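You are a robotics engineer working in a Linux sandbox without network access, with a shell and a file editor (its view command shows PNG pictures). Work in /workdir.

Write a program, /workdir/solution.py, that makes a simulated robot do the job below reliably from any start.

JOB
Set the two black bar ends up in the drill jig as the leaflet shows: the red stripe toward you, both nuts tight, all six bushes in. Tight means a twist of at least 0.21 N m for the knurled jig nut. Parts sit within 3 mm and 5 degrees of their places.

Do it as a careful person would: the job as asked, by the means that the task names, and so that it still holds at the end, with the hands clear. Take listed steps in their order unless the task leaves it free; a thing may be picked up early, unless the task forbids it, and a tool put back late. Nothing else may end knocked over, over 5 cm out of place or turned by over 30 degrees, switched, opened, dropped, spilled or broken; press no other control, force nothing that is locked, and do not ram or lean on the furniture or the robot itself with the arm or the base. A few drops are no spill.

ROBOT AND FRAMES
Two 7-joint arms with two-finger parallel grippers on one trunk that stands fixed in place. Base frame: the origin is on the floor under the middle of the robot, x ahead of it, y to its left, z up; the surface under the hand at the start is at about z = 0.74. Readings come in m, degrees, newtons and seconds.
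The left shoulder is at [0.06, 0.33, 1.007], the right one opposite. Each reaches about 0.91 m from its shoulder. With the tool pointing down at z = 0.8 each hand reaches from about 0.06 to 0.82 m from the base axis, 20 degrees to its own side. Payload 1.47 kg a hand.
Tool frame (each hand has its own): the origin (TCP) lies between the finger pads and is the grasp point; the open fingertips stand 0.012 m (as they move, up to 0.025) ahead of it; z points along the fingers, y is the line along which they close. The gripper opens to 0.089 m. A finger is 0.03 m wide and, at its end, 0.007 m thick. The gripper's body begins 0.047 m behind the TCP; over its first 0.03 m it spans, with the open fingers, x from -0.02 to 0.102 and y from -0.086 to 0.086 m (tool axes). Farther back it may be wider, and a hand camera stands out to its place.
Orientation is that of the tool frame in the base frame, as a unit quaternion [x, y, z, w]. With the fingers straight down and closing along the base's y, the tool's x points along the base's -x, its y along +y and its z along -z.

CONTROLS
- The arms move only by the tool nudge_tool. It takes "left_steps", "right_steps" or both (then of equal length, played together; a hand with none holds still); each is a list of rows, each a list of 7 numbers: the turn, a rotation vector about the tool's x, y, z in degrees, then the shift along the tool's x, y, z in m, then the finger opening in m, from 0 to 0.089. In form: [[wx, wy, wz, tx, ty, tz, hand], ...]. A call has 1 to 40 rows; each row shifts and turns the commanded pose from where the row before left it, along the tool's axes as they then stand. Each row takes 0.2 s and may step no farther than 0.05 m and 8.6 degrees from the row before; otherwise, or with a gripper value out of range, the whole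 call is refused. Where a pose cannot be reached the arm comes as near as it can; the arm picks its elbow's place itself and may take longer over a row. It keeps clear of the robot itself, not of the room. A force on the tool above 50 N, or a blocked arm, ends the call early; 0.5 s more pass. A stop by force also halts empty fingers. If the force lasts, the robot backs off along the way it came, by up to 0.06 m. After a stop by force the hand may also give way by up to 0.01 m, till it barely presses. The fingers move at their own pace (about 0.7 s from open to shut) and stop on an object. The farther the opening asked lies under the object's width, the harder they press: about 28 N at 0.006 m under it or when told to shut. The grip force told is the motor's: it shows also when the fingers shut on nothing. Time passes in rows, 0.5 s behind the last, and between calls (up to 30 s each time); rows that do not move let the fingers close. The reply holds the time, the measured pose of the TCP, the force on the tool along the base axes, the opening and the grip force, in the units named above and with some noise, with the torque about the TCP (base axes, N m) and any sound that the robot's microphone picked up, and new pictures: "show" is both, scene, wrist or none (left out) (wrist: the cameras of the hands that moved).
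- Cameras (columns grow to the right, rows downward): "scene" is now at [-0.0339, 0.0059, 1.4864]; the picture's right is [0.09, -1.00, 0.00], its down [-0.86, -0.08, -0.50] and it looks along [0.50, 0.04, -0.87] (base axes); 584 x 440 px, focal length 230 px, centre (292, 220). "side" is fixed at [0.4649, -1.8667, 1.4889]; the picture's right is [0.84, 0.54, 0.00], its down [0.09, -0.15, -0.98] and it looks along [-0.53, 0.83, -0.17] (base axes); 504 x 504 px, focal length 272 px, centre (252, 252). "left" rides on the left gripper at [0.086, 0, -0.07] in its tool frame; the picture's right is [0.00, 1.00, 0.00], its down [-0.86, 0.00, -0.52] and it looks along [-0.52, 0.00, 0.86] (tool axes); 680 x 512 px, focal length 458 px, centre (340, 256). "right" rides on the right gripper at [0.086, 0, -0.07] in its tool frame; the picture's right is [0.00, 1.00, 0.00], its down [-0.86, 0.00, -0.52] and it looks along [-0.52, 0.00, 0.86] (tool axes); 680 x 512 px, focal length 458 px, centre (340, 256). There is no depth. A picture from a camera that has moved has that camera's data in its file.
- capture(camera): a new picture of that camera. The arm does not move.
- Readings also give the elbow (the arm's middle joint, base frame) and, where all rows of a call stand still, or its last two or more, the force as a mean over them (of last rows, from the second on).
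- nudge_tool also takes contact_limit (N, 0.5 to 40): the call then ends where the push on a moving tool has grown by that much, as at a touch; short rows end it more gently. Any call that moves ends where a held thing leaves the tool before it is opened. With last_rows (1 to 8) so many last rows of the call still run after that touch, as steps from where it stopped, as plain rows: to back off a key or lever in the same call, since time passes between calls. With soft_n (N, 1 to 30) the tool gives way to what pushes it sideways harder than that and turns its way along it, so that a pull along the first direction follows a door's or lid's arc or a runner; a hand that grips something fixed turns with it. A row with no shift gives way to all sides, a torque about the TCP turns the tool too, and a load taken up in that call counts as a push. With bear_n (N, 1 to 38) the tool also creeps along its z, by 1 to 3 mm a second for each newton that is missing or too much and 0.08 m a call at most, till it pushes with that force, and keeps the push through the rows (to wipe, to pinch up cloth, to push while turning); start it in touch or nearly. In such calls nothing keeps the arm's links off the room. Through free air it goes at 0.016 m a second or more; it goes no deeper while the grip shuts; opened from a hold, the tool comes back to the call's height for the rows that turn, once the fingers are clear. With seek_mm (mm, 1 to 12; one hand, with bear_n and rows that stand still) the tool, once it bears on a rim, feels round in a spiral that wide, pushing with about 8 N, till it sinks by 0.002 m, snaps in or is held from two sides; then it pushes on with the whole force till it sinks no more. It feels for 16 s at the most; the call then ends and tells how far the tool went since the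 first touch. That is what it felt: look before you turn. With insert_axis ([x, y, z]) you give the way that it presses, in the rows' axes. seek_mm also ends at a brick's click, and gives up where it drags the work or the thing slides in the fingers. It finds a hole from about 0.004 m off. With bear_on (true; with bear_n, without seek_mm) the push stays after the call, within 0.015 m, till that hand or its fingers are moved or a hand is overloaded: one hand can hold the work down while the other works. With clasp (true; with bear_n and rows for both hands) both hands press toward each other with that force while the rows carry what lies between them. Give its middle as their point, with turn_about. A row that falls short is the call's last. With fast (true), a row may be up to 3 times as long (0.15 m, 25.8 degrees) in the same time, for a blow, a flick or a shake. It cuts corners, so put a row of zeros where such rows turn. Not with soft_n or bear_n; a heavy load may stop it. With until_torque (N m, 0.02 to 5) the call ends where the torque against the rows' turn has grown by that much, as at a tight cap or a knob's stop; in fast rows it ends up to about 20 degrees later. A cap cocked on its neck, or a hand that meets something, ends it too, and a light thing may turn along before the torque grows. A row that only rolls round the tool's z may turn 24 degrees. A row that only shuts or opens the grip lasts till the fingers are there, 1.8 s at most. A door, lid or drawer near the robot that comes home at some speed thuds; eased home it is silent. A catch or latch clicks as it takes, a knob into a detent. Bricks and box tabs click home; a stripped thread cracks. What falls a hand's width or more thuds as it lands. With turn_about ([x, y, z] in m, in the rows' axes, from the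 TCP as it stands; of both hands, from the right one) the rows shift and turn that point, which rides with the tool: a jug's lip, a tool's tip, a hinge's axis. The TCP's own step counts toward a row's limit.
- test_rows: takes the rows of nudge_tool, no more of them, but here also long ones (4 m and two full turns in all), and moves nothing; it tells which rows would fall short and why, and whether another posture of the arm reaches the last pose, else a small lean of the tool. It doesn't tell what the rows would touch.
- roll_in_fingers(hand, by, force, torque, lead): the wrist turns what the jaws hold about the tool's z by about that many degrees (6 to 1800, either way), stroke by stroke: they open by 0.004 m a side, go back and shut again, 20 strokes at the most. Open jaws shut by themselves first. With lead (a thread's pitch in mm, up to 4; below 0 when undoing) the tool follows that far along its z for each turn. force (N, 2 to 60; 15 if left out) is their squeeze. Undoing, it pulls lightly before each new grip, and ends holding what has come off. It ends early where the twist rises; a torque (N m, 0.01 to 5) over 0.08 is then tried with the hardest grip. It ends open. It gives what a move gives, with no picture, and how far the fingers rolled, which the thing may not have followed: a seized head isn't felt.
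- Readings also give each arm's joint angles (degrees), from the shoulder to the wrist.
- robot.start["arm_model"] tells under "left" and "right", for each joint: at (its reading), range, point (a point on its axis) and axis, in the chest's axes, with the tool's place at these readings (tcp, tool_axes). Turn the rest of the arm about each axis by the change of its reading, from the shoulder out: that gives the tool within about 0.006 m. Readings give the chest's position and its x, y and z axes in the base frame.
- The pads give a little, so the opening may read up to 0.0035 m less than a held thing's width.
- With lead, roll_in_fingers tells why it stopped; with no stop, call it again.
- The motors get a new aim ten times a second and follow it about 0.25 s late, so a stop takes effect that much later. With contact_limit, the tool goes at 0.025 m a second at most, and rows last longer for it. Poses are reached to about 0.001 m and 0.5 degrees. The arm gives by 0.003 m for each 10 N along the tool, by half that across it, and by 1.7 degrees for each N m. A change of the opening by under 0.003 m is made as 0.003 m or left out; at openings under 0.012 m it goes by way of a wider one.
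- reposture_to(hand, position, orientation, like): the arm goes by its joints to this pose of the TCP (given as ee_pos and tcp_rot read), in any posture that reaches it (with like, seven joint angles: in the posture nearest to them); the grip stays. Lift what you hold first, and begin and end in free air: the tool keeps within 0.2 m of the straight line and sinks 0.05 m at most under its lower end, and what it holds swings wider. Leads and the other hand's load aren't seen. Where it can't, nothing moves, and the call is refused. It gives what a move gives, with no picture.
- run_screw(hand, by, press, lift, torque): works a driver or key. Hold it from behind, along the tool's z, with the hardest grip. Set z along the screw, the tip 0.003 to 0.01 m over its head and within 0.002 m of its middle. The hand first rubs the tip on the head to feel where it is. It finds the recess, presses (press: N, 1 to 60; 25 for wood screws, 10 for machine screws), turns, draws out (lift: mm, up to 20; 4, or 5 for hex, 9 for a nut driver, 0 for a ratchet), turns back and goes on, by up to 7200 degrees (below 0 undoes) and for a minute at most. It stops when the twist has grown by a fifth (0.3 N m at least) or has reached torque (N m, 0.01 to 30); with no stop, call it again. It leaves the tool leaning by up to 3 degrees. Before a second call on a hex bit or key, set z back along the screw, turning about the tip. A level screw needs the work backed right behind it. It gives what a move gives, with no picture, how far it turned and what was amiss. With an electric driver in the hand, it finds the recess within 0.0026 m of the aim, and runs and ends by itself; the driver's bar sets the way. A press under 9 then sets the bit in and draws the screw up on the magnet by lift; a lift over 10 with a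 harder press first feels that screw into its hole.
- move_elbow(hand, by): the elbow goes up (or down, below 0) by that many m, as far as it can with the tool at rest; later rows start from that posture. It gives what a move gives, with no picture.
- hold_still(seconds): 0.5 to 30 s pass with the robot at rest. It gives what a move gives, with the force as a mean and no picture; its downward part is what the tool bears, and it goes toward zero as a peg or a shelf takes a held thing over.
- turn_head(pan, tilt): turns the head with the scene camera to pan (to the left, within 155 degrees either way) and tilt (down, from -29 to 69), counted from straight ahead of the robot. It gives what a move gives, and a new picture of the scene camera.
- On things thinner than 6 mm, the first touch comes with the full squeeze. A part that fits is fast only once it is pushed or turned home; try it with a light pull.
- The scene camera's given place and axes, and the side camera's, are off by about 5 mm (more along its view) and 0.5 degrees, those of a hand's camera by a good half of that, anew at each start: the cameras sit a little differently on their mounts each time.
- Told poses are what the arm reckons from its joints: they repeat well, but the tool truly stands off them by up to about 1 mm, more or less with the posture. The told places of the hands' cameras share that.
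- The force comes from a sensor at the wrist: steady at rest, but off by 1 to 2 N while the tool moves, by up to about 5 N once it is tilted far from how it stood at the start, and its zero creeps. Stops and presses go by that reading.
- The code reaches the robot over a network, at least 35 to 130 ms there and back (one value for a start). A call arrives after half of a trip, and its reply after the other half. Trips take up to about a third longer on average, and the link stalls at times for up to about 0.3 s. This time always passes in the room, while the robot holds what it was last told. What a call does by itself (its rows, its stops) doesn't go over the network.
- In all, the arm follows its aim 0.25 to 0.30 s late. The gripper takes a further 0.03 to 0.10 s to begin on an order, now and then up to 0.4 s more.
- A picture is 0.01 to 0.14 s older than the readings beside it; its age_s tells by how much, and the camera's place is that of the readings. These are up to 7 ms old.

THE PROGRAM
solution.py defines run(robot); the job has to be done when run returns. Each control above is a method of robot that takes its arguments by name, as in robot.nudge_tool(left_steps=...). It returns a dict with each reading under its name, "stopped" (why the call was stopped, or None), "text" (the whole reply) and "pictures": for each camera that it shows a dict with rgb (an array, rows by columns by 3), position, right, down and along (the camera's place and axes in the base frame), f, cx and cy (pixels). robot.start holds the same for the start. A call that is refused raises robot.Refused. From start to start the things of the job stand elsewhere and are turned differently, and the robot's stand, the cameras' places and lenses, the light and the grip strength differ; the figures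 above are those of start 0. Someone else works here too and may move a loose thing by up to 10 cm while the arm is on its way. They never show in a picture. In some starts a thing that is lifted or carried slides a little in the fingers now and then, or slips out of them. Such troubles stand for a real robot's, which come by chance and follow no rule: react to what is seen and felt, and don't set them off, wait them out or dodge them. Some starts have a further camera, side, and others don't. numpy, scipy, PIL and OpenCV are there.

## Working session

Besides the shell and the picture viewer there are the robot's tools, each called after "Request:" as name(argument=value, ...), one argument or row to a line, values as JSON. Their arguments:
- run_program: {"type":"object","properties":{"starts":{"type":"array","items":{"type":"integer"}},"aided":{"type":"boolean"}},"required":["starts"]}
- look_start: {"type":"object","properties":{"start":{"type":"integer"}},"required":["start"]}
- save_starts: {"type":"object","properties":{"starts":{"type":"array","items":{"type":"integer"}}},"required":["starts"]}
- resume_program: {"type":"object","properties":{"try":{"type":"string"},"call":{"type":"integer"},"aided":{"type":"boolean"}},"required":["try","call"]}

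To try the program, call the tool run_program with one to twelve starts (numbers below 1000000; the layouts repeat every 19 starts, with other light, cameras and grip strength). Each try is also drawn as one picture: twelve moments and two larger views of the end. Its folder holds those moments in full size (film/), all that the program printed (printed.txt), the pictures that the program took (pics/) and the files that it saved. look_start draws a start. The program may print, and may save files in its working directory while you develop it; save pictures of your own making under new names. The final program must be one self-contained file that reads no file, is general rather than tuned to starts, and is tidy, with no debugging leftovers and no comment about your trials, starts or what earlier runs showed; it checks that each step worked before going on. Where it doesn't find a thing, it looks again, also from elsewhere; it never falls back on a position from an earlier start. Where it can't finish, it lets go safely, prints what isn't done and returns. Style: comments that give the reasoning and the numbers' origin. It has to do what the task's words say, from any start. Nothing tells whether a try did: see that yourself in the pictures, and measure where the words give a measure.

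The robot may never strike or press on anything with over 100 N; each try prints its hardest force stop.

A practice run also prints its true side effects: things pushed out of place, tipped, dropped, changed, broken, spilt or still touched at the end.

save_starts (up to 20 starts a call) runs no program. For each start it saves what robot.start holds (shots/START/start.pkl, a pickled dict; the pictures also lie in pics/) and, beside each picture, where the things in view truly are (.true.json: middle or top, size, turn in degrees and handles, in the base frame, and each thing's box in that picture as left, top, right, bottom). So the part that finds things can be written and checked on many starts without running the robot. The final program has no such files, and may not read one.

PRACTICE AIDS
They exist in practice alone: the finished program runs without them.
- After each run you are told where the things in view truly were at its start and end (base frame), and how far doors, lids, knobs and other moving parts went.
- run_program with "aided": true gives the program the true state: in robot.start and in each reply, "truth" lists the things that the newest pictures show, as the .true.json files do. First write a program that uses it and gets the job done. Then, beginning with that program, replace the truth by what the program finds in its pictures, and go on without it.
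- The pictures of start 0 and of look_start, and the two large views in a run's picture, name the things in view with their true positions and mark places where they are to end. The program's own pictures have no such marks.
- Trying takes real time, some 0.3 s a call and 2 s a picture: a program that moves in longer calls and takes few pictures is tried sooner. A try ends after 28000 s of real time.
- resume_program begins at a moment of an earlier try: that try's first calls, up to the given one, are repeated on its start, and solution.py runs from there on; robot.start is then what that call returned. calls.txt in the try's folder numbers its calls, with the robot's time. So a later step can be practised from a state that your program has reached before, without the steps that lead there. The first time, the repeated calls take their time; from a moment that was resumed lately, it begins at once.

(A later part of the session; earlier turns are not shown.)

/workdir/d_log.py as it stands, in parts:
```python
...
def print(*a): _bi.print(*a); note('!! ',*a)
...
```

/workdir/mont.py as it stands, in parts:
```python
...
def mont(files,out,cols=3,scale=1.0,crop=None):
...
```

Request:
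run_program(
  starts=[70,71,72,73,74,75,76,77,78,79,80,81],
)

```text
start 70: the program ran to its end; ended at 1258 s after 527 calls; force stops 0; side effects: none; picture: runs/025_start70/film.png
truly, at the start (base frame, m): jig bridge plate middle [0.396, -0.009, 0.746], turned -82.0 degrees; jig spigot middle [0.31, 0.219, 0.77], turned -95.0 degrees; jig saddle middle [0.454, 0.206, 0.754], turned 171.0 degrees; black bar end middle [0.465, 0.327, 0.763], turned -121.0 degrees; jig sleeve middle [0.552, 0.262, 0.757], turned -85.0 degrees; thick washer middle [0.315, 0.274, 0.772], turned -95.0 degrees; middle drill bush middle [0.303, 0.129, 0.762], turned -95.0 degrees; small drill bush middle [0.306, 0.169, 0.762], turned -95.0 degrees; jig spigot middle [0.287, -0.08, 0.77], turned -95.0 degrees; jig saddle middle [0.613, -0.082, 0.754], turned 131.0 degrees; black bar end middle [0.459, -0.203, 0.763], turned 14.0 degrees; jig sleeve middle [0.629, -0.197, 0.757], turned 108.0 degrees; thick washer middle [0.282, -0.135, 0.772], turned -95.0 degrees; knurled jig nut middle [0.623, 0.074, 0.748], turned -29.0 degrees; knurled jig nut middle [0.503, -0.106, 0.748], turned 42.0 degrees; jig parts block middle [0.298, 0.07, 0.757], turned -95.0 degrees
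truly, at the end (base frame, m): jig bridge plate middle [0.522, 0.061, 0.801], turned -90.0 degrees; jig spigot middle [0.47, 0.095, 0.768], turned -120.0 degrees; jig saddle middle [0.522, 0.095, 0.766], turned 90.0 degrees; black bar end middle [0.526, 0.095, 0.794], turned 0.0 degrees; thick washer middle [0.522, 0.142, 0.809], turned -105.0 degrees; large drill bush middle [0.505, 0.096, 0.807], turned -135.0 degrees; middle drill bush middle [0.523, 0.096, 0.807], turned -135.0 degrees; small drill bush middle [0.541, 0.095, 0.807], turned -135.0 degrees; jig spigot middle [0.47, 0.025, 0.768], turned -59.0 degrees; jig saddle middle [0.522, 0.025, 0.766], turned 90.0 degrees; black bar end middle [0.526, 0.026, 0.794], turned 0.0 degrees; jig sleeve middle [0.522, -0.021, 0.777], turned 130.0 degrees; thick washer middle [0.522, -0.022, 0.809], turned -105.0 degrees; large drill bush middle [0.504, 0.026, 0.807], turned -45.0 degrees; middle drill bush middle [0.522, 0.026, 0.807], turned -47.0 degrees; small drill bush middle [0.541, 0.025, 0.807], turned -45.0 degrees

start 71: the program ran to its end; ended at 1328 s after 559 calls; force stops 0; side effects: none; picture: runs/025_start71/film.png
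truly, at the start (base frame, m): jig bridge plate middle [0.338, 0.189, 0.746], turned 83.0 degrees; jig spigot middle [0.242, 0.284, 0.77], turned -90.0 degrees; jig saddle middle [0.566, 0.196, 0.754], turned -85.0 degrees; black bar end middle [0.461, 0.391, 0.763], turned -8.0 degrees; jig sleeve middle [0.565, 0.329, 0.757], turned -24.0 degrees; thick washer middle [0.242, 0.339, 0.772], turned -90.0 degrees; large drill bush middle [0.243, 0.154, 0.762], turned -90.0 degrees; jig spigot middle [0.243, -0.016, 0.77], turned -90.0 degrees; jig saddle middle [0.371, 0.019, 0.754], turned 21.0 degrees; black bar end middle [0.496, -0.062, 0.763], turned 7.0 degrees; jig sleeve middle [0.391, 0.331, 0.757], turned 2.0 degrees; thick washer middle [0.244, -0.071, 0.772], turned -90.0 degrees; large drill bush middle [0.243, 0.114, 0.762], turned -90.0 degrees; knurled jig nut middle [0.579, 0.124, 0.748], turned -24.0 degrees; stripped bar end middle [0.486, -0.184, 0.761], turned -180.0 degrees; wooden spindle middle [0.34, -0.19, 0.776], turned -90.0 degrees
truly, at the end (base frame, m): jig bridge plate middle [0.473, 0.161, 0.801], turned -90.0 degrees; jig spigot middle [0.42, 0.195, 0.768], turned -104.0 degrees; jig saddle middle [0.472, 0.195, 0.766], turned -90.0 degrees; black bar end middle [0.476, 0.195, 0.794], turned 0.0 degrees; thick washer middle [0.472, 0.242, 0.809], turned -90.0 degrees; large drill bush middle [0.455, 0.196, 0.807], turned -135.0 degrees; middle drill bush middle [0.473, 0.196, 0.807], turned -45.0 degrees; small drill bush middle [0.491, 0.196, 0.807], turned -135.0 degrees; jig spigot middle [0.42, 0.125, 0.768], turned -75.0 degrees; jig saddle middle [0.472, 0.125, 0.766], turned 90.0 degrees; black bar end middle [0.476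, 0.125, 0.794], turned 0.0 degrees; thick washer middle [0.472, 0.078, 0.809], turned -60.0 degrees; large drill bush middle [0.455, 0.125, 0.807], turned -45.0 degrees; middle drill bush middle [0.473, 0.125, 0.807], turned -45.0 degrees; small drill bush middle [0.491, 0.126, 0.807], turned -45.0 degrees; knurled jig nut middle [0.472, 0.242, 0.82], turned -91.0 degrees
Trying to put in the left sleeve: the sleeve isn't where it was.

start 72: the program ran to its end; ended at 1359 s after 616 calls; force stops 0; side effects: none; picture: runs/025_start72/film.png
truly, at the start (base frame, m): jig bridge plate middle [0.447, 0.073, 0.746], turned -91.0 degrees; jig spigot middle [0.349, 0.244, 0.77], turned -92.0 degrees; jig saddle middle [0.53, 0.268, 0.754], turned 102.0 degrees; black bar end middle [0.552, 0.347, 0.763], turned -170.0 degrees; jig sleeve middle [0.687, 0.128, 0.757], turned -57.0 degrees; thick washer middle [0.351, 0.299, 0.772], turned -92.0 degrees; large drill bush middle [0.346, 0.114, 0.762], turned -92.0 degrees; middle drill bush middle [0.347, 0.154, 0.762], turned -92.0 degrees; small drill bush middle [0.348, 0.194, 0.762], turned -92.0 degrees; jig spigot middle [0.341, -0.056, 0.77], turned -92.0 degrees; jig saddle middle [0.379, -0.222, 0.754], turned -2.0 degrees; black bar end middle [0.476, -0.152, 0.763], turned 7.0 degrees; jig sleeve middle [0.443, -0.096, 0.757], turned 27.0 degrees; thick washer middle [0.339, -0.111, 0.772], turned -92.0 degrees; large drill bush middle [0.344, 0.074, 0.762], turned -92.0 degrees; middle drill bush middle [0.343, 0.034, 0.762], turned -92.0 degrees
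truly, at the end (base frame, m): jig bridge plate middle [0.572, 0.06, 0.801], turned -90.0 degrees; jig spigot middle [0.52, 0.095, 0.768], turned -165.0 degrees; jig saddle middle [0.572, 0.095, 0.766], turned 90.0 degrees; black bar end middle [0.576, 0.095, 0.794], turned 0.0 degrees; thick washer middle [0.572, 0.142, 0.809], turned -106.0 degrees; large drill bush middle [0.554, 0.095, 0.807], turned -136.0 degrees; middle drill bush middle [0.573, 0.094, 0.807], turned 135.0 degrees; small drill bush middle [0.59, 0.094, 0.807], turned -135.0 degrees; jig spigot middle [0.52, 0.025, 0.768], turned -60.0 degrees; jig saddle middle [0.572, 0.025, 0.766], turned 90.0 degrees; black bar end middle [0.576, 0.025, 0.794], turned 0.0 degrees; jig sleeve middle [0.572, -0.022, 0.777], turned 57.0 degrees; thick washer middle [0.572, -0.022, 0.809], turned -61.0 degrees; large drill bush middle [0.554, 0.024, 0.807], turned -46.0 degrees; middle drill bush middle [0.572, 0.025, 0.807], turned -45.0 degrees; small drill bush middle [0.59, 0.024, 0.807], turned -135.0 degrees
Trying to put in the left bar end: the bar end isn't where it was.
Trying to put in the left middle bush: the middle bush has left the fingers.
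Trying to put in the left large bush: the large bush has left the fingers.

start 73: the program ran to its end; ended at 1241 s after 536 calls; force stops 0; side effects: none; picture: runs/025_start73/film.png
truly, at the start (base frame, m): jig bridge plate middle [0.434, 0.045, 0.746], turned 84.0 degrees; jig saddle middle [0.482, 0.403, 0.754], turned 10.0 degrees; black bar end middle [0.507, 0.249, 0.763], turned 163.0 degrees; jig sleeve middle [0.71, 0.251, 0.757], turned -109.0 degrees; large drill bush middle [0.354, 0.124, 0.762], turned -90.0 degrees; middle drill bush middle [0.354, 0.164, 0.762], turned -90.0 degrees; jig spigot middle [0.355, -0.046, 0.77], turned -90.0 degrees; jig saddle middle [0.662, 0.162, 0.754], turned 180.0 degrees; black bar end middle [0.537, -0.128, 0.763], turned -2.0 degrees; jig sleeve middle [0.389, -0.212, 0.757], turned -103.0 degrees; thick washer middle [0.356, -0.101, 0.772], turned -90.0 degrees; large drill bush middle [0.354, 0.084, 0.762], turned -90.0 degrees; middle drill bush middle [0.355, 0.044, 0.762], turned -90.0 degrees; small drill bush middle [0.355, 0.004, 0.762], turned -90.0 degrees; knurled jig nut middle [0.549, 0.404, 0.748], turned 105.0 degrees; knurled jig nut middle [0.558, -0.214, 0.748], turned 23.0 degrees
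truly, at the end (base frame, m): jig bridge plate middle [0.572, 0.06, 0.801], turned -90.0 degrees; jig spigot middle [0.52, 0.095, 0.768], turned -120.0 degrees; jig saddle middle [0.572, 0.095, 0.766], turned -90.0 degrees; black bar end middle [0.576, 0.095, 0.794], turned 0.0 degrees; thick washer middle [0.572, 0.142, 0.809], turned -105.0 degrees; large drill bush middle [0.554, 0.095, 0.807], turned -45.0 degrees; middle drill bush middle [0.571, 0.094, 0.807], turned 45.0 degrees; small drill bush middle [0.59, 0.095, 0.807], turned -134.0 degrees; jig spigot middle [0.52, 0.025, 0.768], turned -60.0 degrees; jig saddle middle [0.572, 0.025, 0.766], turned -90.0 degrees; black bar end middle [0.576, 0.026, 0.794], turned 0.0 degrees; jig sleeve middle [0.572, -0.022, 0.777], turned -55.0 degrees; thick washer middle [0.572, -0.022, 0.809], turned -60.0 degrees; large drill bush middle [0.554, 0.025, 0.807], turned -45.0 degrees; middle drill bush middle [0.571, 0.025, 0.807], turned -45.0 degrees; small drill bush middle [0.59, 0.025, 0.807], turned -135.0 degrees

start 74: the program ran to its end; ended at 1375 s after 590 calls; force stops 0; side effects: none; picture: runs/025_start74/film.png
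truly, at the start (base frame, m): jig bridge plate middle [0.364, 0.149, 0.746], turned -90.0 degrees; jig spigot middle [0.297, 0.231, 0.77], turned -92.0 degrees; jig saddle middle [0.386, 0.383, 0.754], turned -159.0 degrees; black bar end middle [0.561, 0.344, 0.763], turned -15.0 degrees; jig sleeve middle [0.364, -0.088, 0.757], turned 162.0 degrees; thick washer middle [0.299, 0.286, 0.772], turned -92.0 degrees; jig spigot middle [0.286, -0.069, 0.77], turned -92.0 degrees; jig saddle middle [0.534, -0.007, 0.754], turned -1.0 degrees; black bar end middle [0.485, -0.072, 0.763], turned -10.0 degrees; jig sleeve middle [0.516, 0.253, 0.757], turned 87.0 degrees; thick washer middle [0.284, -0.124, 0.772], turned -92.0 degrees; knurled jig nut middle [0.52, 0.472, 0.748], turned -25.0 degrees; knurled jig nut middle [0.63, 0.144, 0.748], turned 150.0 degrees; jig parts block middle [0.292, 0.081, 0.757], turned -92.0 degrees; wooden spindle middle [0.39, -0.24, 0.776], turned -90.0 degrees; wooden spindle middle [0.39, -0.305, 0.776], turned -90.0 degrees
truly, at the end (base frame, m): jig bridge plate middle [0.522, 0.11, 0.801], turned -90.0 degrees; jig spigot middle [0.47, 0.145, 0.768], turned -135.0 degrees; jig saddle middle [0.522, 0.145, 0.766], turned 90.0 degrees; black bar end middle [0.526, 0.145, 0.794], turned 0.0 degrees; jig sleeve middle [0.522, 0.029, 0.777], turned -157.0 degrees; large drill bush middle [0.503, 0.145, 0.807], turned -136.0 degrees; middle drill bush middle [0.522, 0.146, 0.807], turned -45.0 degrees; small drill bush middle [0.54, 0.145, 0.807], turned -135.0 degrees; jig spigot middle [0.47, 0.075, 0.768], turned -59.0 degrees; jig saddle middle [0.522, 0.075, 0.766], turned -90.0 degrees; black bar end middle [0.526,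 0.075, 0.794], turned 0.0 degrees; thick washer middle [0.522, 0.028, 0.809], turned -74.0 degrees; large drill bush middle [0.504, 0.075, 0.807], turned -45.0 degrees; middle drill bush middle [0.522, 0.075, 0.807], turned -46.0 degrees; small drill bush middle [0.54, 0.075, 0.807], turned -45.0 degrees; knurled jig nut middle [0.522, 0.192, 0.82], turned -61.0 degrees

start 75: the program ran to its end; ended at 1240 s after 532 calls; force stops 0; side effects: none; picture: runs/025_start75/film.png
truly, at the start (base frame, m): jig bridge plate middle [0.357, 0.062, 0.746], turned -91.0 degrees; jig saddle middle [0.418, 0.422, 0.754], turned 104.0 degrees; black bar end middle [0.545, 0.411, 0.763], turned -125.0 degrees; jig sleeve middle [0.448, 0.319, 0.757], turned 129.0 degrees; jig spigot middle [0.287, -0.045, 0.77], turned -90.0 degrees; jig saddle middle [0.614, -0.094, 0.754], turned -166.0 degrees; black bar end middle [0.521, -0.101, 0.763], turned 77.0 degrees; jig sleeve middle [0.435, -0.057, 0.757], turned 71.0 degrees; knurled jig nut middle [0.616, 0.118, 0.748], turned -38.0 degrees; wooden spindle middle [0.39, -0.24, 0.776], turned -90.0 degrees; stripped bar end middle [0.536, -0.234, 0.761], turned -180.0 degrees; wooden spindle middle [0.39, -0.305, 0.776], turned -90.0 degrees; stripped bar end middle [0.536, -0.3, 0.761], turned -180.0 degrees; masking cap middle [0.315, -0.264, 0.748], turned -90.0 degrees; jig parts block middle [0.288, 0.105, 0.757], turned -90.0 degrees; masking cap middle [0.315, -0.33, 0.748], turned -90.0 degrees
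truly, at the end (base frame, m): jig bridge plate middle [0.522, 0.111, 0.801], turned -90.0 degrees; jig spigot middle [0.47, 0.145, 0.768], turned -165.0 degrees; jig saddle middle [0.522, 0.145, 0.766], turned 90.0 degrees; black bar end middle [0.526, 0.145, 0.794], turned 0.0 degrees; thick washer middle [0.522, 0.192, 0.809], turned -137.0 degrees; large drill bush middle [0.504, 0.145, 0.807], turned -135.0 degrees; middle drill bush middle [0.523, 0.145, 0.807], turned -45.0 degrees; small drill bush middle [0.54, 0.145, 0.807], turned -135.0 degrees; jig spigot middle [0.47, 0.075, 0.768], turned -59.0 degrees; jig saddle middle [0.522, 0.075, 0.766], turned -90.0 degrees; black bar end middle [0.526, 0.075, 0.794], turned 0.0 degrees; jig sleeve middle [0.522, 0.029, 0.777], turned 97.0 degrees; thick washer middle [0.522, 0.028, 0.809], turned -75.0 degrees; large drill bush middle [0.504, 0.075, 0.807], turned -45.0 degrees; middle drill bush middle [0.523, 0.076, 0.807], turned -44.0 degrees; small drill bush middle [0.541, 0.075, 0.807], turned -45.0 degrees
Trying to put in the right nut: the nut isn't where it was.

start 76: the program ran to its end; ended at 1666 s after 708 calls; force stops 0; side effects: none; picture: runs/025_start76/film.png
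truly, at the start (base frame, m): jig bridge plate middle [0.351, 0.14, 0.746], turned -101.0 degrees; jig spigot middle [0.245, 0.175, 0.77], turned -87.0 degrees; jig saddle middle [0.569, 0.058, 0.754], turned 132.0 degrees; black bar end middle [0.473, 0.349, 0.763], turned 163.0 degrees; jig sleeve middle [0.52, 0.27, 0.757], turned -100.0 degrees; jig spigot middle [0.26, -0.125, 0.77], turned -87.0 degrees; jig saddle middle [0.509, -0.048, 0.754], turned -167.0 degrees; black bar end middle [0.425, -0.118, 0.763], turned -3.0 degrees; thick washer middle [0.263, -0.18, 0.772], turned -87.0 degrees; knurled jig nut middle [0.334, 0.417, 0.748], turned -76.0 degrees; knurled jig nut middle [0.337, -0.191, 0.748], turned 20.0 degrees; jig parts block middle [0.253, 0.025, 0.757], turned -87.0 degrees; jig leaflet middle [0.733, 0.137, 0.873], turned -95.0 degrees; stripped bar end middle [0.486, -0.234, 0.761], turned -180.0 degrees; wooden spindle middle [0.34, -0.24, 0.776], turned -90.0 degrees; stripped bar end middle [0.486, -0.3, 0.761], turned -180.0 degrees
truly, at the end (base frame, m): jig bridge plate middle [0.472, 0.11, 0.801], turned -90.0 degrees; jig spigot middle [0.42, 0.145, 0.768], turned -120.0 degrees; jig saddle middle [0.472, 0.145, 0.766], turned 90.0 degrees; black bar end middle [0.476, 0.145, 0.794], turned 0.0 degrees; jig sleeve middle [0.472, 0.028, 0.777], turned -107.0 degrees; thick washer middle [0.472, 0.192, 0.809], turned -103.0 degrees; large drill bush middle [0.454, 0.145, 0.807], turned -135.0 degrees; middle drill bush middle [0.472, 0.145, 0.807], turned 133.0 degrees; small drill bush middle [0.49, 0.145, 0.807], turned -45.0 degrees; jig spigot middle [0.42, 0.075, 0.768], turned -45.0 degrees; jig saddle middle [0.472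, 0.075, 0.766], turned -90.0 degrees; black bar end middle [0.475, 0.075, 0.794], turned 0.0 degrees; jig sleeve middle [0.472, 0.192, 0.777], turned 139.0 degrees; thick washer middle [0.472, 0.028, 0.809], turned -75.0 degrees; large drill bush middle [0.454, 0.075, 0.807], turned -135.0 degrees; middle drill bush middle [0.472, 0.075, 0.807], turned -45.0 degrees
Trying to put in the left middle bush: the middle bush doesn't go in.
Trying to put in the left middle bush: the middle bush has left the fingers.
Trying to put in the left middle bush: the middle bush has left the fingers.

start 77: the program ran to its end; ended at 1168 s after 502 calls; force stops 0; side effects: none; picture: runs/025_start77/film.png
truly, at the start (base frame, m): jig bridge plate middle [0.339, 0.088, 0.746], turned -87.0 degrees; jig saddle middle [0.571, 0.064, 0.754], turned -120.0 degrees; black bar end middle [0.491, 0.427, 0.763], turned 20.0 degrees; jig sleeve middle [0.374, 0.349, 0.757], turned 151.0 degrees; jig spigot middle [0.237, -0.024, 0.77], turned -96.0 degrees; jig saddle middle [0.331, -0.108, 0.754], turned 63.0 degrees; black bar end middle [0.478, -0.093, 0.763], turned 2.0 degrees; jig sleeve middle [0.458, -0.011, 0.757], turned -145.0 degrees; knurled jig nut middle [0.365, 0.284, 0.748], turned -74.0 degrees; jig parts block middle [0.251, 0.125, 0.757], turned -96.0 degrees; jig leaflet middle [0.743, 0.167, 0.873], turned -92.0 degrees; stripped bar end middle [0.486, -0.234, 0.761], turned -180.0 degrees; wooden spindle middle [0.34, -0.24, 0.776], turned -90.0 degrees; stripped bar end middle [0.486, -0.3, 0.761], turned -180.0 degrees
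truly, at the end (base frame, m): jig bridge plate middle [0.472, 0.111, 0.801], turned -90.0 degrees; jig spigot middle [0.42, 0.145, 0.768], turned -165.0 degrees; jig saddle middle [0.472, 0.145, 0.766], turned -90.0 degrees; black bar end middle [0.476, 0.145, 0.794], turned 0.0 degrees; jig spigot middle [0.42, 0.075, 0.768], turned -59.0 degrees; jig saddle middle [0.472, 0.075, 0.766], turned 90.0 degrees; black bar end middle [0.476, 0.075, 0.794], turned 0.0 degrees; jig sleeve middle [0.472, 0.029, 0.777], turned -148.0 degrees; thick washer middle [0.472, 0.028, 0.809], turned -105.0 degrees; knurled jig nut middle [0.472, 0.028, 0.82], turned 104.0 degrees; masking plug middle [0.265, -0.411, 0.758], turned -90.0 degrees; masking plug middle [0.265, -0.457, 0.758], turned -90.0 degrees; wooden spindle middle [0.34, -0.305, 0.776], turned -90.0 degrees; plug block middle [0.265, -0.48, 0.748], turned -90.0 degrees; masking collar middle [0.34, -0.447, 0.744], turned -90.0 degrees; masking collar middle [0.34, -0.381, 0.744], turned -90.0 degrees

start 78: the program ran to its end; ended at 1619 s after 664 calls; force stops 0; side effects: none; picture: runs/025_start78/film.png
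truly, at the start (base frame, m): jig bridge plate middle [0.431, 0.17, 0.746], turned -103.0 degrees; jig spigot middle [0.337, 0.363, 0.77], turned -89.0 degrees; jig saddle middle [0.441, 0.343, 0.754], turned 170.0 degrees; black bar end middle [0.607, 0.403, 0.763], turned 65.0 degrees; jig sleeve middle [0.684, 0.138, 0.757], turned -60.0 degrees; thick washer middle [0.336, 0.418, 0.772], turned -89.0 degrees; large drill bush middle [0.338, 0.233, 0.762], turned -89.0 degrees; middle drill bush middle [0.338, 0.273, 0.762], turned -89.0 degrees; small drill bush middle [0.337, 0.313, 0.762], turned -89.0 degrees; jig saddle middle [0.607, 0.012, 0.754], turned -18.0 degrees; black bar end middle [0.541, -0.068, 0.763], turned 0.0 degrees; jig sleeve middle [0.382, -0.085, 0.757], turned -49.0 degrees; large drill bush middle [0.339, 0.193, 0.762], turned -89.0 degrees; knurled jig nut middle [0.415, 0.413, 0.748], turned 170.0 degrees; knurled jig nut middle [0.442, 0.027, 0.748], turned -51.0 degrees; jig parts block middle [0.338, 0.213, 0.757], turned -89.0 degrees
truly, at the end (base frame, m): jig bridge plate middle [0.572, 0.16, 0.801], turned -90.0 degrees; jig spigot middle [0.52, 0.195, 0.768], turned -135.0 degrees; jig saddle middle [0.572, 0.195, 0.766], turned 90.0 degrees; black bar end middle [0.576, 0.195, 0.794], turned 0.0 degrees; jig sleeve middle [0.572, 0.242, 0.777], turned 25.0 degrees; thick washer middle [0.572, 0.242, 0.809], turned -120.0 degrees; large drill bush middle [0.554, 0.125, 0.807], turned 130.0 degrees; middle drill bush middle [0.573, 0.195, 0.807], turned -45.0 degrees; jig spigot middle [0.52, 0.125, 0.768], turned -60.0 degrees; jig saddle middle [0.572, 0.125, 0.766], turned -90.0 degrees; black bar end middle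 [0.576, 0.125, 0.794], turned 0.0 degrees; jig sleeve middle [0.572, 0.078, 0.777], turned -1.0 degrees; thick washer middle [0.572, 0.078, 0.809], turned -60.0 degrees; large drill bush middle [0.555, 0.195, 0.807], turned -135.0 degrees; middle drill bush middle [0.572, 0.124, 0.807], turned -45.0 degrees; small drill bush middle [0.59, 0.124, 0.807], turned -45.0 degrees
Trying to put in the right saddle: the saddle isn't to be seen in its place.
Trying to put in the left large bush: the large bush has left the fingers.
Trying to put in the right large bush: the large bush was hemmed in, and has been dragged out.

start 79: the program ran to its end; ended at 1351 s after 580 calls; force stops 0; side effects: none; picture: runs/025_start79/film.png
truly, at the start (base frame, m): jig bridge plate middle [0.392, 0.112, 0.746], turned -90.0 degrees; jig spigot middle [0.314, 0.248, 0.77], turned -89.0 degrees; jig saddle middle [0.507, 0.269, 0.754], turned -132.0 degrees; black bar end middle [0.429, 0.415, 0.763], turned -20.0 degrees; jig sleeve middle [0.535, -0.028, 0.757], turned 137.0 degrees; thick washer middle [0.313, 0.303, 0.772], turned -89.0 degrees; large drill bush middle [0.316, 0.118, 0.762], turned -89.0 degrees; jig spigot middle [0.319, -0.052, 0.77], turned -89.0 degrees; jig saddle middle [0.614, -0.008, 0.754], turned -163.0 degrees; black bar end middle [0.542, -0.124, 0.763], turned 37.0 degrees; jig sleeve middle [0.28, -0.148, 0.757], turned 0.0 degrees; thick washer middle [0.319, -0.107, 0.772], turned -89.0 degrees; large drill bush middle [0.316, 0.078, 0.762], turned -89.0 degrees; middle drill bush middle [0.317, 0.038, 0.762], turned -89.0 degrees; small drill bush middle [0.318, -0.002, 0.762], turned -89.0 degrees; knurled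 jig nut middle [0.569, 0.257, 0.748], turned 63.0 degrees
truly, at the end (base frame, m): jig bridge plate middle [0.522, 0.11, 0.801], turned -90.0 degrees; jig saddle middle [0.522, 0.145, 0.766], turned -90.0 degrees; black bar end middle [0.526, 0.145, 0.794], turned 0.0 degrees; small drill bush middle [0.54, 0.144, 0.807], turned -135.0 degrees; jig saddle middle [0.522, 0.075, 0.766], turned -90.0 degrees; black bar end middle [0.526, 0.075, 0.794], turned 0.0 degrees; jig sleeve middle [0.522, 0.028, 0.777], turned 37.0 degrees; thick washer middle [0.522, 0.028, 0.809], turned -60.0 degrees; middle drill bush middle [0.521, 0.075, 0.807], turned 42.0 degrees; small drill bush middle [0.54, 0.075, 0.807], turned -46.0 degrees; knurled jig nut middle [0.522, 0.192, 0.82], turned 44.0 degrees; knurled jig nut middle [0.522, 0.028, 0.82], turned -149.0 degrees; masking plug middle [0.315, -0.411, 0.758], turned -90.0 degrees; masking plug middle [0.315, -0.457, 0.758], turned -90.0 degrees; wooden spindle middle [0.39, -0.305, 0.776], turned -90.0 degrees; plug block middle [0.315, -0.48, 0.748], turned -90.0 degrees
Trying to put in the right middle bush: the middle bush has left the fingers.

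start 80: the program ran to its end; ended at 1214 s after 526 calls; force stops 0; side effects: none; picture: runs/025_start80/film.png
truly, at the start (base frame, m): jig bridge plate middle [0.341, 0.104, 0.746], turned -94.0 degrees; jig spigot middle [0.264, 0.228, 0.77], turned -90.0 degrees; jig saddle middle [0.572, 0.175, 0.754], turned 58.0 degrees; black bar end middle [0.515, 0.37, 0.763], turned 13.0 degrees; jig sleeve middle [0.568, 0.12, 0.757], turned 14.0 degrees; thick washer middle [0.263, 0.283, 0.772], turned -90.0 degrees; large drill bush middle [0.265, 0.098, 0.762], turned -90.0 degrees; jig spigot middle [0.266, -0.072, 0.77], turned -90.0 degrees; jig saddle middle [0.567, 0.008, 0.754], turned -103.0 degrees; black bar end middle [0.402, -0.106, 0.763], turned -167.0 degrees; jig sleeve middle [0.445, -0.036, 0.757], turned 135.0 degrees; thick washer middle [0.266, -0.127, 0.772], turned -90.0 degrees; large drill bush middle [0.265, 0.058, 0.762], turned -90.0 degrees; middle drill bush middle [0.265, 0.018, 0.762], turned -90.0 degrees; knurled jig nut middle [0.396, 0.415, 0.748], turned 85.0 degrees; knurled jig nut middle [0.319, -0.182, 0.748], turned -70.0 degrees
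truly, at the end (base frame, m): jig bridge plate middle [0.472, 0.11, 0.801], turned -90.0 degrees; jig spigot middle [0.42, 0.145, 0.768], turned -135.0 degrees; black bar end middle [0.476, 0.145, 0.794], turned 0.0 degrees; thick washer middle [0.472, 0.192, 0.809], turned -106.0 degrees; large drill bush middle [0.455, 0.145, 0.807], turned -135.0 degrees; middle drill bush middle [0.473, 0.145, 0.807], turned -45.0 degrees; small drill bush middle [0.49, 0.145, 0.807], turned -135.0 degrees; jig spigot middle [0.42, 0.075, 0.768], turned -59.0 degrees; jig saddle middle [0.472, 0.075, 0.766], turned -90.0 degrees; black bar end middle [0.475, 0.075, 0.794], turned 0.0 degrees; jig sleeve middle [0.472, 0.028, 0.777], turned 165.0 degrees; thick washer middle [0.472, 0.028, 0.809], turned -90.0 degrees; large drill bush middle [0.455, 0.075, 0.807], turned -45.0 degrees; middle drill bush middle [0.472, 0.075, 0.807], turned -45.0 degrees; small drill bush middle [0.491, 0.075, 0.807], turned -45.0 degrees; knurled jig nut middle [0.472, 0.192, 0.82], turned 67.0 degrees

start 81: the program ran to its end; ended at 1161 s after 492 calls; force stops 0; side effects: none; picture: runs/025_start81/film.png
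truly, at the start (base frame, m): jig bridge plate middle [0.341, 0.123, 0.746], turned -92.0 degrees; jig saddle middle [0.327, -0.016, 0.754], turned -9.0 degrees; black bar end middle [0.376, 0.368, 0.763], turned -65.0 degrees; jig sleeve middle [0.471, 0.209, 0.757], turned 116.0 degrees; jig saddle middle [0.595, 0.02, 0.754], turned -57.0 degrees; black bar end middle [0.492, -0.163, 0.763], turned -142.0 degrees; knurled jig nut middle [0.504, 0.295, 0.748], turned 97.0 degrees; knurled jig nut middle [0.341, -0.076, 0.748], turned 113.0 degrees; wooden spindle middle [0.34, -0.29, 0.776], turned -90.0 degrees; stripped bar end middle [0.486, -0.284, 0.761], turned -180.0 degrees; wooden spindle middle [0.34, -0.355, 0.776], turned -90.0 degrees; stripped bar end middle [0.486, -0.35, 0.761], turned -180.0 degrees; masking cap middle [0.265, -0.38, 0.748], turned -90.0 degrees; jig parts block middle [0.255, 0.04, 0.757], turned -93.0 degrees; jig leaflet middle [0.746, 0.09, 0.873], turned -87.0 degrees
truly, at the end (base frame, m): jig bridge plate middle [0.472, 0.06, 0.801], turned -90.0 degrees; jig spigot middle [0.42, 0.095, 0.768], turned -120.0 degrees; jig saddle middle [0.472, 0.025, 0.766], turned 90.0 degrees; black bar end middle [0.476, 0.095, 0.794], turned 0.0 degrees; large drill bush middle [0.455, 0.095, 0.807], turned -135.0 degrees; middle drill bush middle [0.473, 0.095, 0.807], turned -45.0 degrees; small drill bush middle [0.491, 0.095, 0.807], turned -135.0 degrees; jig spigot middle [0.42, 0.025, 0.768], turned -88.0 degrees; jig saddle middle [0.472, 0.095, 0.766], turned -90.0 degrees; black bar end middle [0.476, 0.025, 0.794], turned 0.0 degrees; jig sleeve middle [0.472, -0.022, 0.777], turned 165.0 degrees; thick washer middle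 [0.472, -0.022, 0.809], turned -104.0 degrees; large drill bush middle [0.454, 0.025, 0.807], turned -45.0 degrees; middle drill bush middle [0.473, 0.025, 0.807], turned -45.0 degrees; small drill bush middle [0.49, 0.025, 0.807], turned -45.0 degrees; knurled jig nut middle [0.472, -0.022, 0.82], turned 137.0 degrees
```

```bash
cd /workdir && cp solution.py final_v7.py && ls runs/025_start77 runs/025_start77/film && ls runs/025_start77/pics | tail -5 && python3 -c "
from PIL import Image
print(Image.open('runs/025_start77/film.png').size)"; cat mont.py
```

```text
runs/025_start77:
calls.txt
film
film.png
pics
printed.txt
solution.py

runs/025_start77/film:
00_0s.png
01_50s.png
02_86s.png
03_126s.png
04_183s.png
05_257s.png
06_319s.png
07_440s.png
08_649s.png
09_888s.png
10_1040s.png
11_1168s.png
539_right.png
548_right.json
548_right.png
555_right.json
555_right.png
(1280, 1000)
import sys, cv2, numpy as np
def mont(files,out,cols=3,scale=1.0,crop=None):
    ims=[]
    for f in files:
        im=cv2.imread(f) if isinstance(f,str) else f
        if crop: im=im[crop[1]:crop[3],crop[0]:crop[2]]
        im=cv2.resize(im,None,fx=scale,fy=scale,interpolation=cv2.INTER_CUBIC if scale>1 else cv2.INTER_AREA)
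        if isinstance(f,str): cv2.putText(im,f[-28:],(3,12),0,0.4,(0,255,255),1)
        ims.append(im)
    h=max(i.shape[0] for i in ims); w=max(i.shape[1] for i in ims)
    rows=(len(ims)+cols-1)//cols
    M=np.zeros((rows*h,cols*w,3),np.uint8)
    for k,i in enumerate(ims):
        M[k//cols*h:k//cols*h+i.shape[0],k%cols*w:k%cols*w+i.shape[1]]=i
    cv2.imwrite(out,M)
if __name__=='__main__':
    mont(sys.argv[4:],sys.argv[1],int(sys.argv[2]),float(sys.argv[3]))
```

View /workdir/runs/025_start77/film.png

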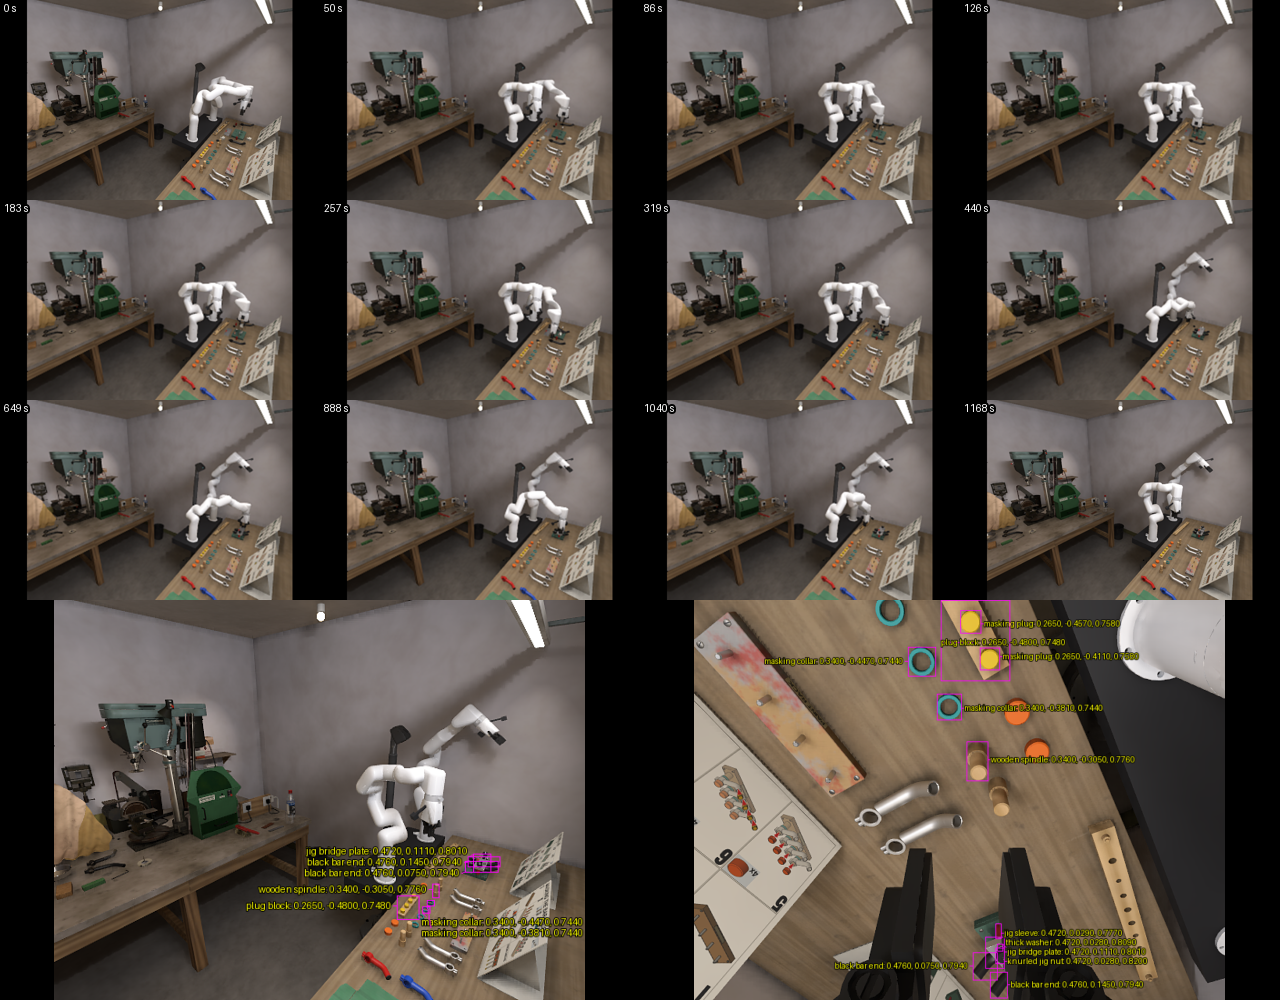

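```bash
cd /workdir && cat > last.py <<'E'
import sys,glob,cv2
from mont import mont
ims=[]
for d in sorted(glob.glob(f'runs/{sys.argv[1]}_start*'),key=lambda d:int(d.split('start')[1])):
    f=sorted(glob.glob(d+'/pics/*.png'),key=lambda f:int(f.split('/')[-1].split('_')[0]))[-1]
    im=cv2.imread(f); im=(255*(im/255)**.7).astype('uint8'); cv2.putText(im,d[5:],(5,25),0,.8,(0,255,255),2); ims.append(im)
mont(ims,'v/a.png',4,.6)
E
python3 last.py 025; head -3 runs/025_start77/calls.txt; grep -n roll runs/025_start77/calls.txt | cut -c1-250
```

```text
1 5.6 s reposture_to
2 6.6 s nudge_tool
3 12.5 s reposture_to
339:339 649.5 s roll_in_fingers
340:340 709.6 s roll_in_fingers
341:341 743.9 s roll_in_fingers
354:354 828.0 s roll_in_fingers
355:355 888.1 s roll_in_fingers
356:356 921.0 s roll_in_fingers
369:369 952.1 s roll_in_fingers
```

View /workdir/v/a.png

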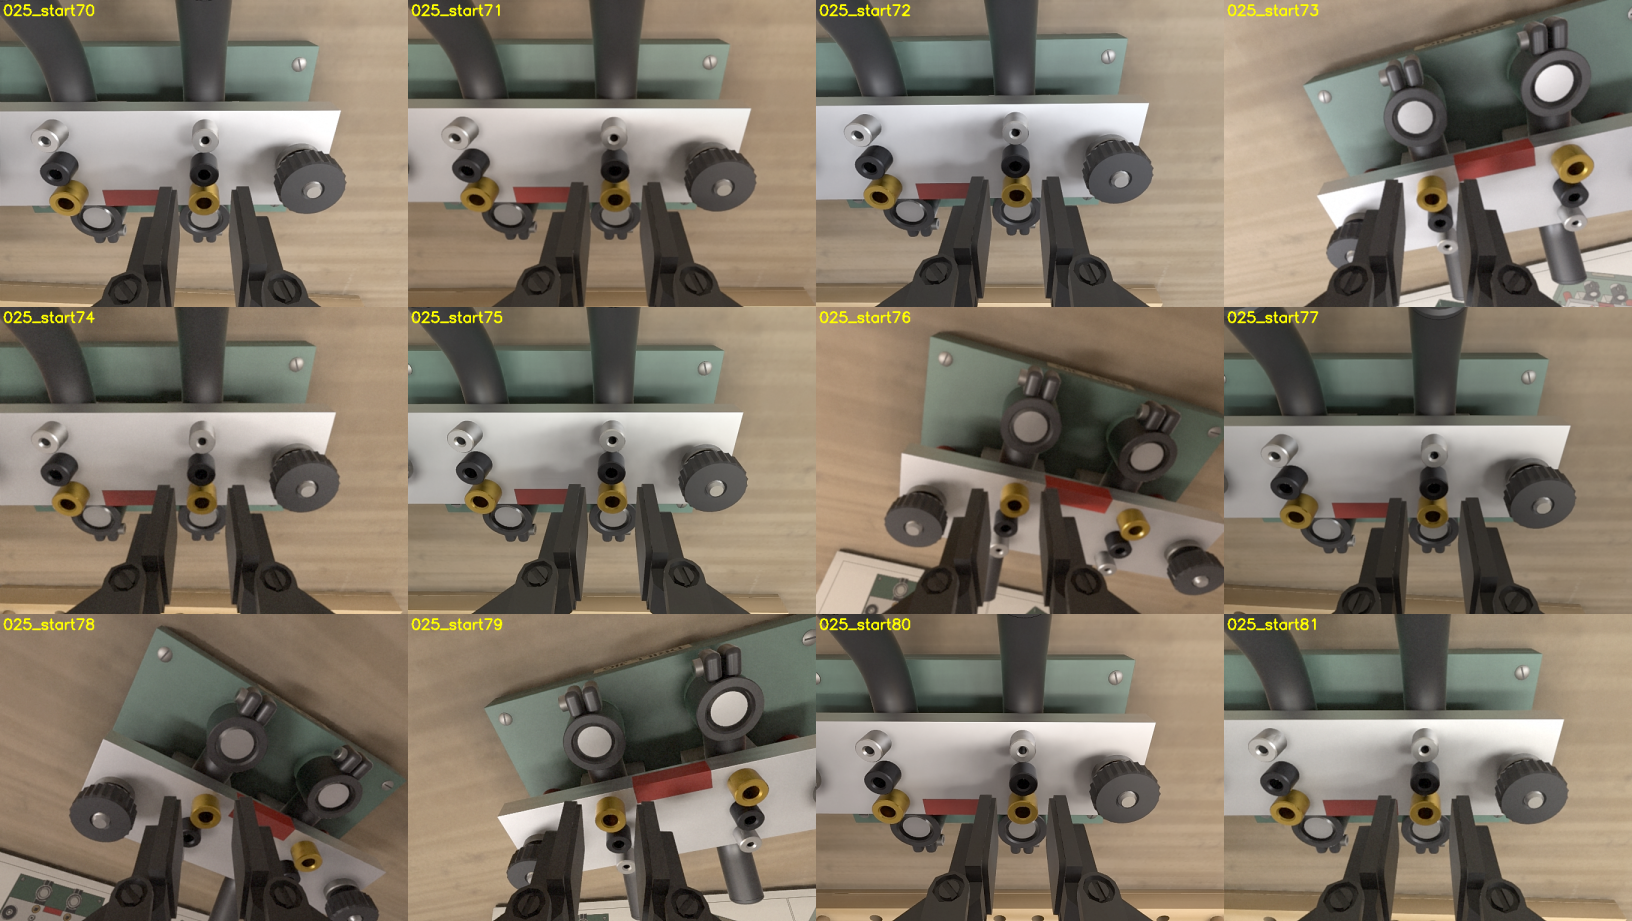

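```bash
cd /workdir && python3 - <<'E'
import glob,cv2
from mont import mont
fs=sorted(glob.glob('runs/025_start78/pics/*.png'),key=lambda f:int(f.split('/')[-1].split('_')[0]))
mont(fs[-12:],'v/a.png',4,.55)
E
```

```text
(no output)
```

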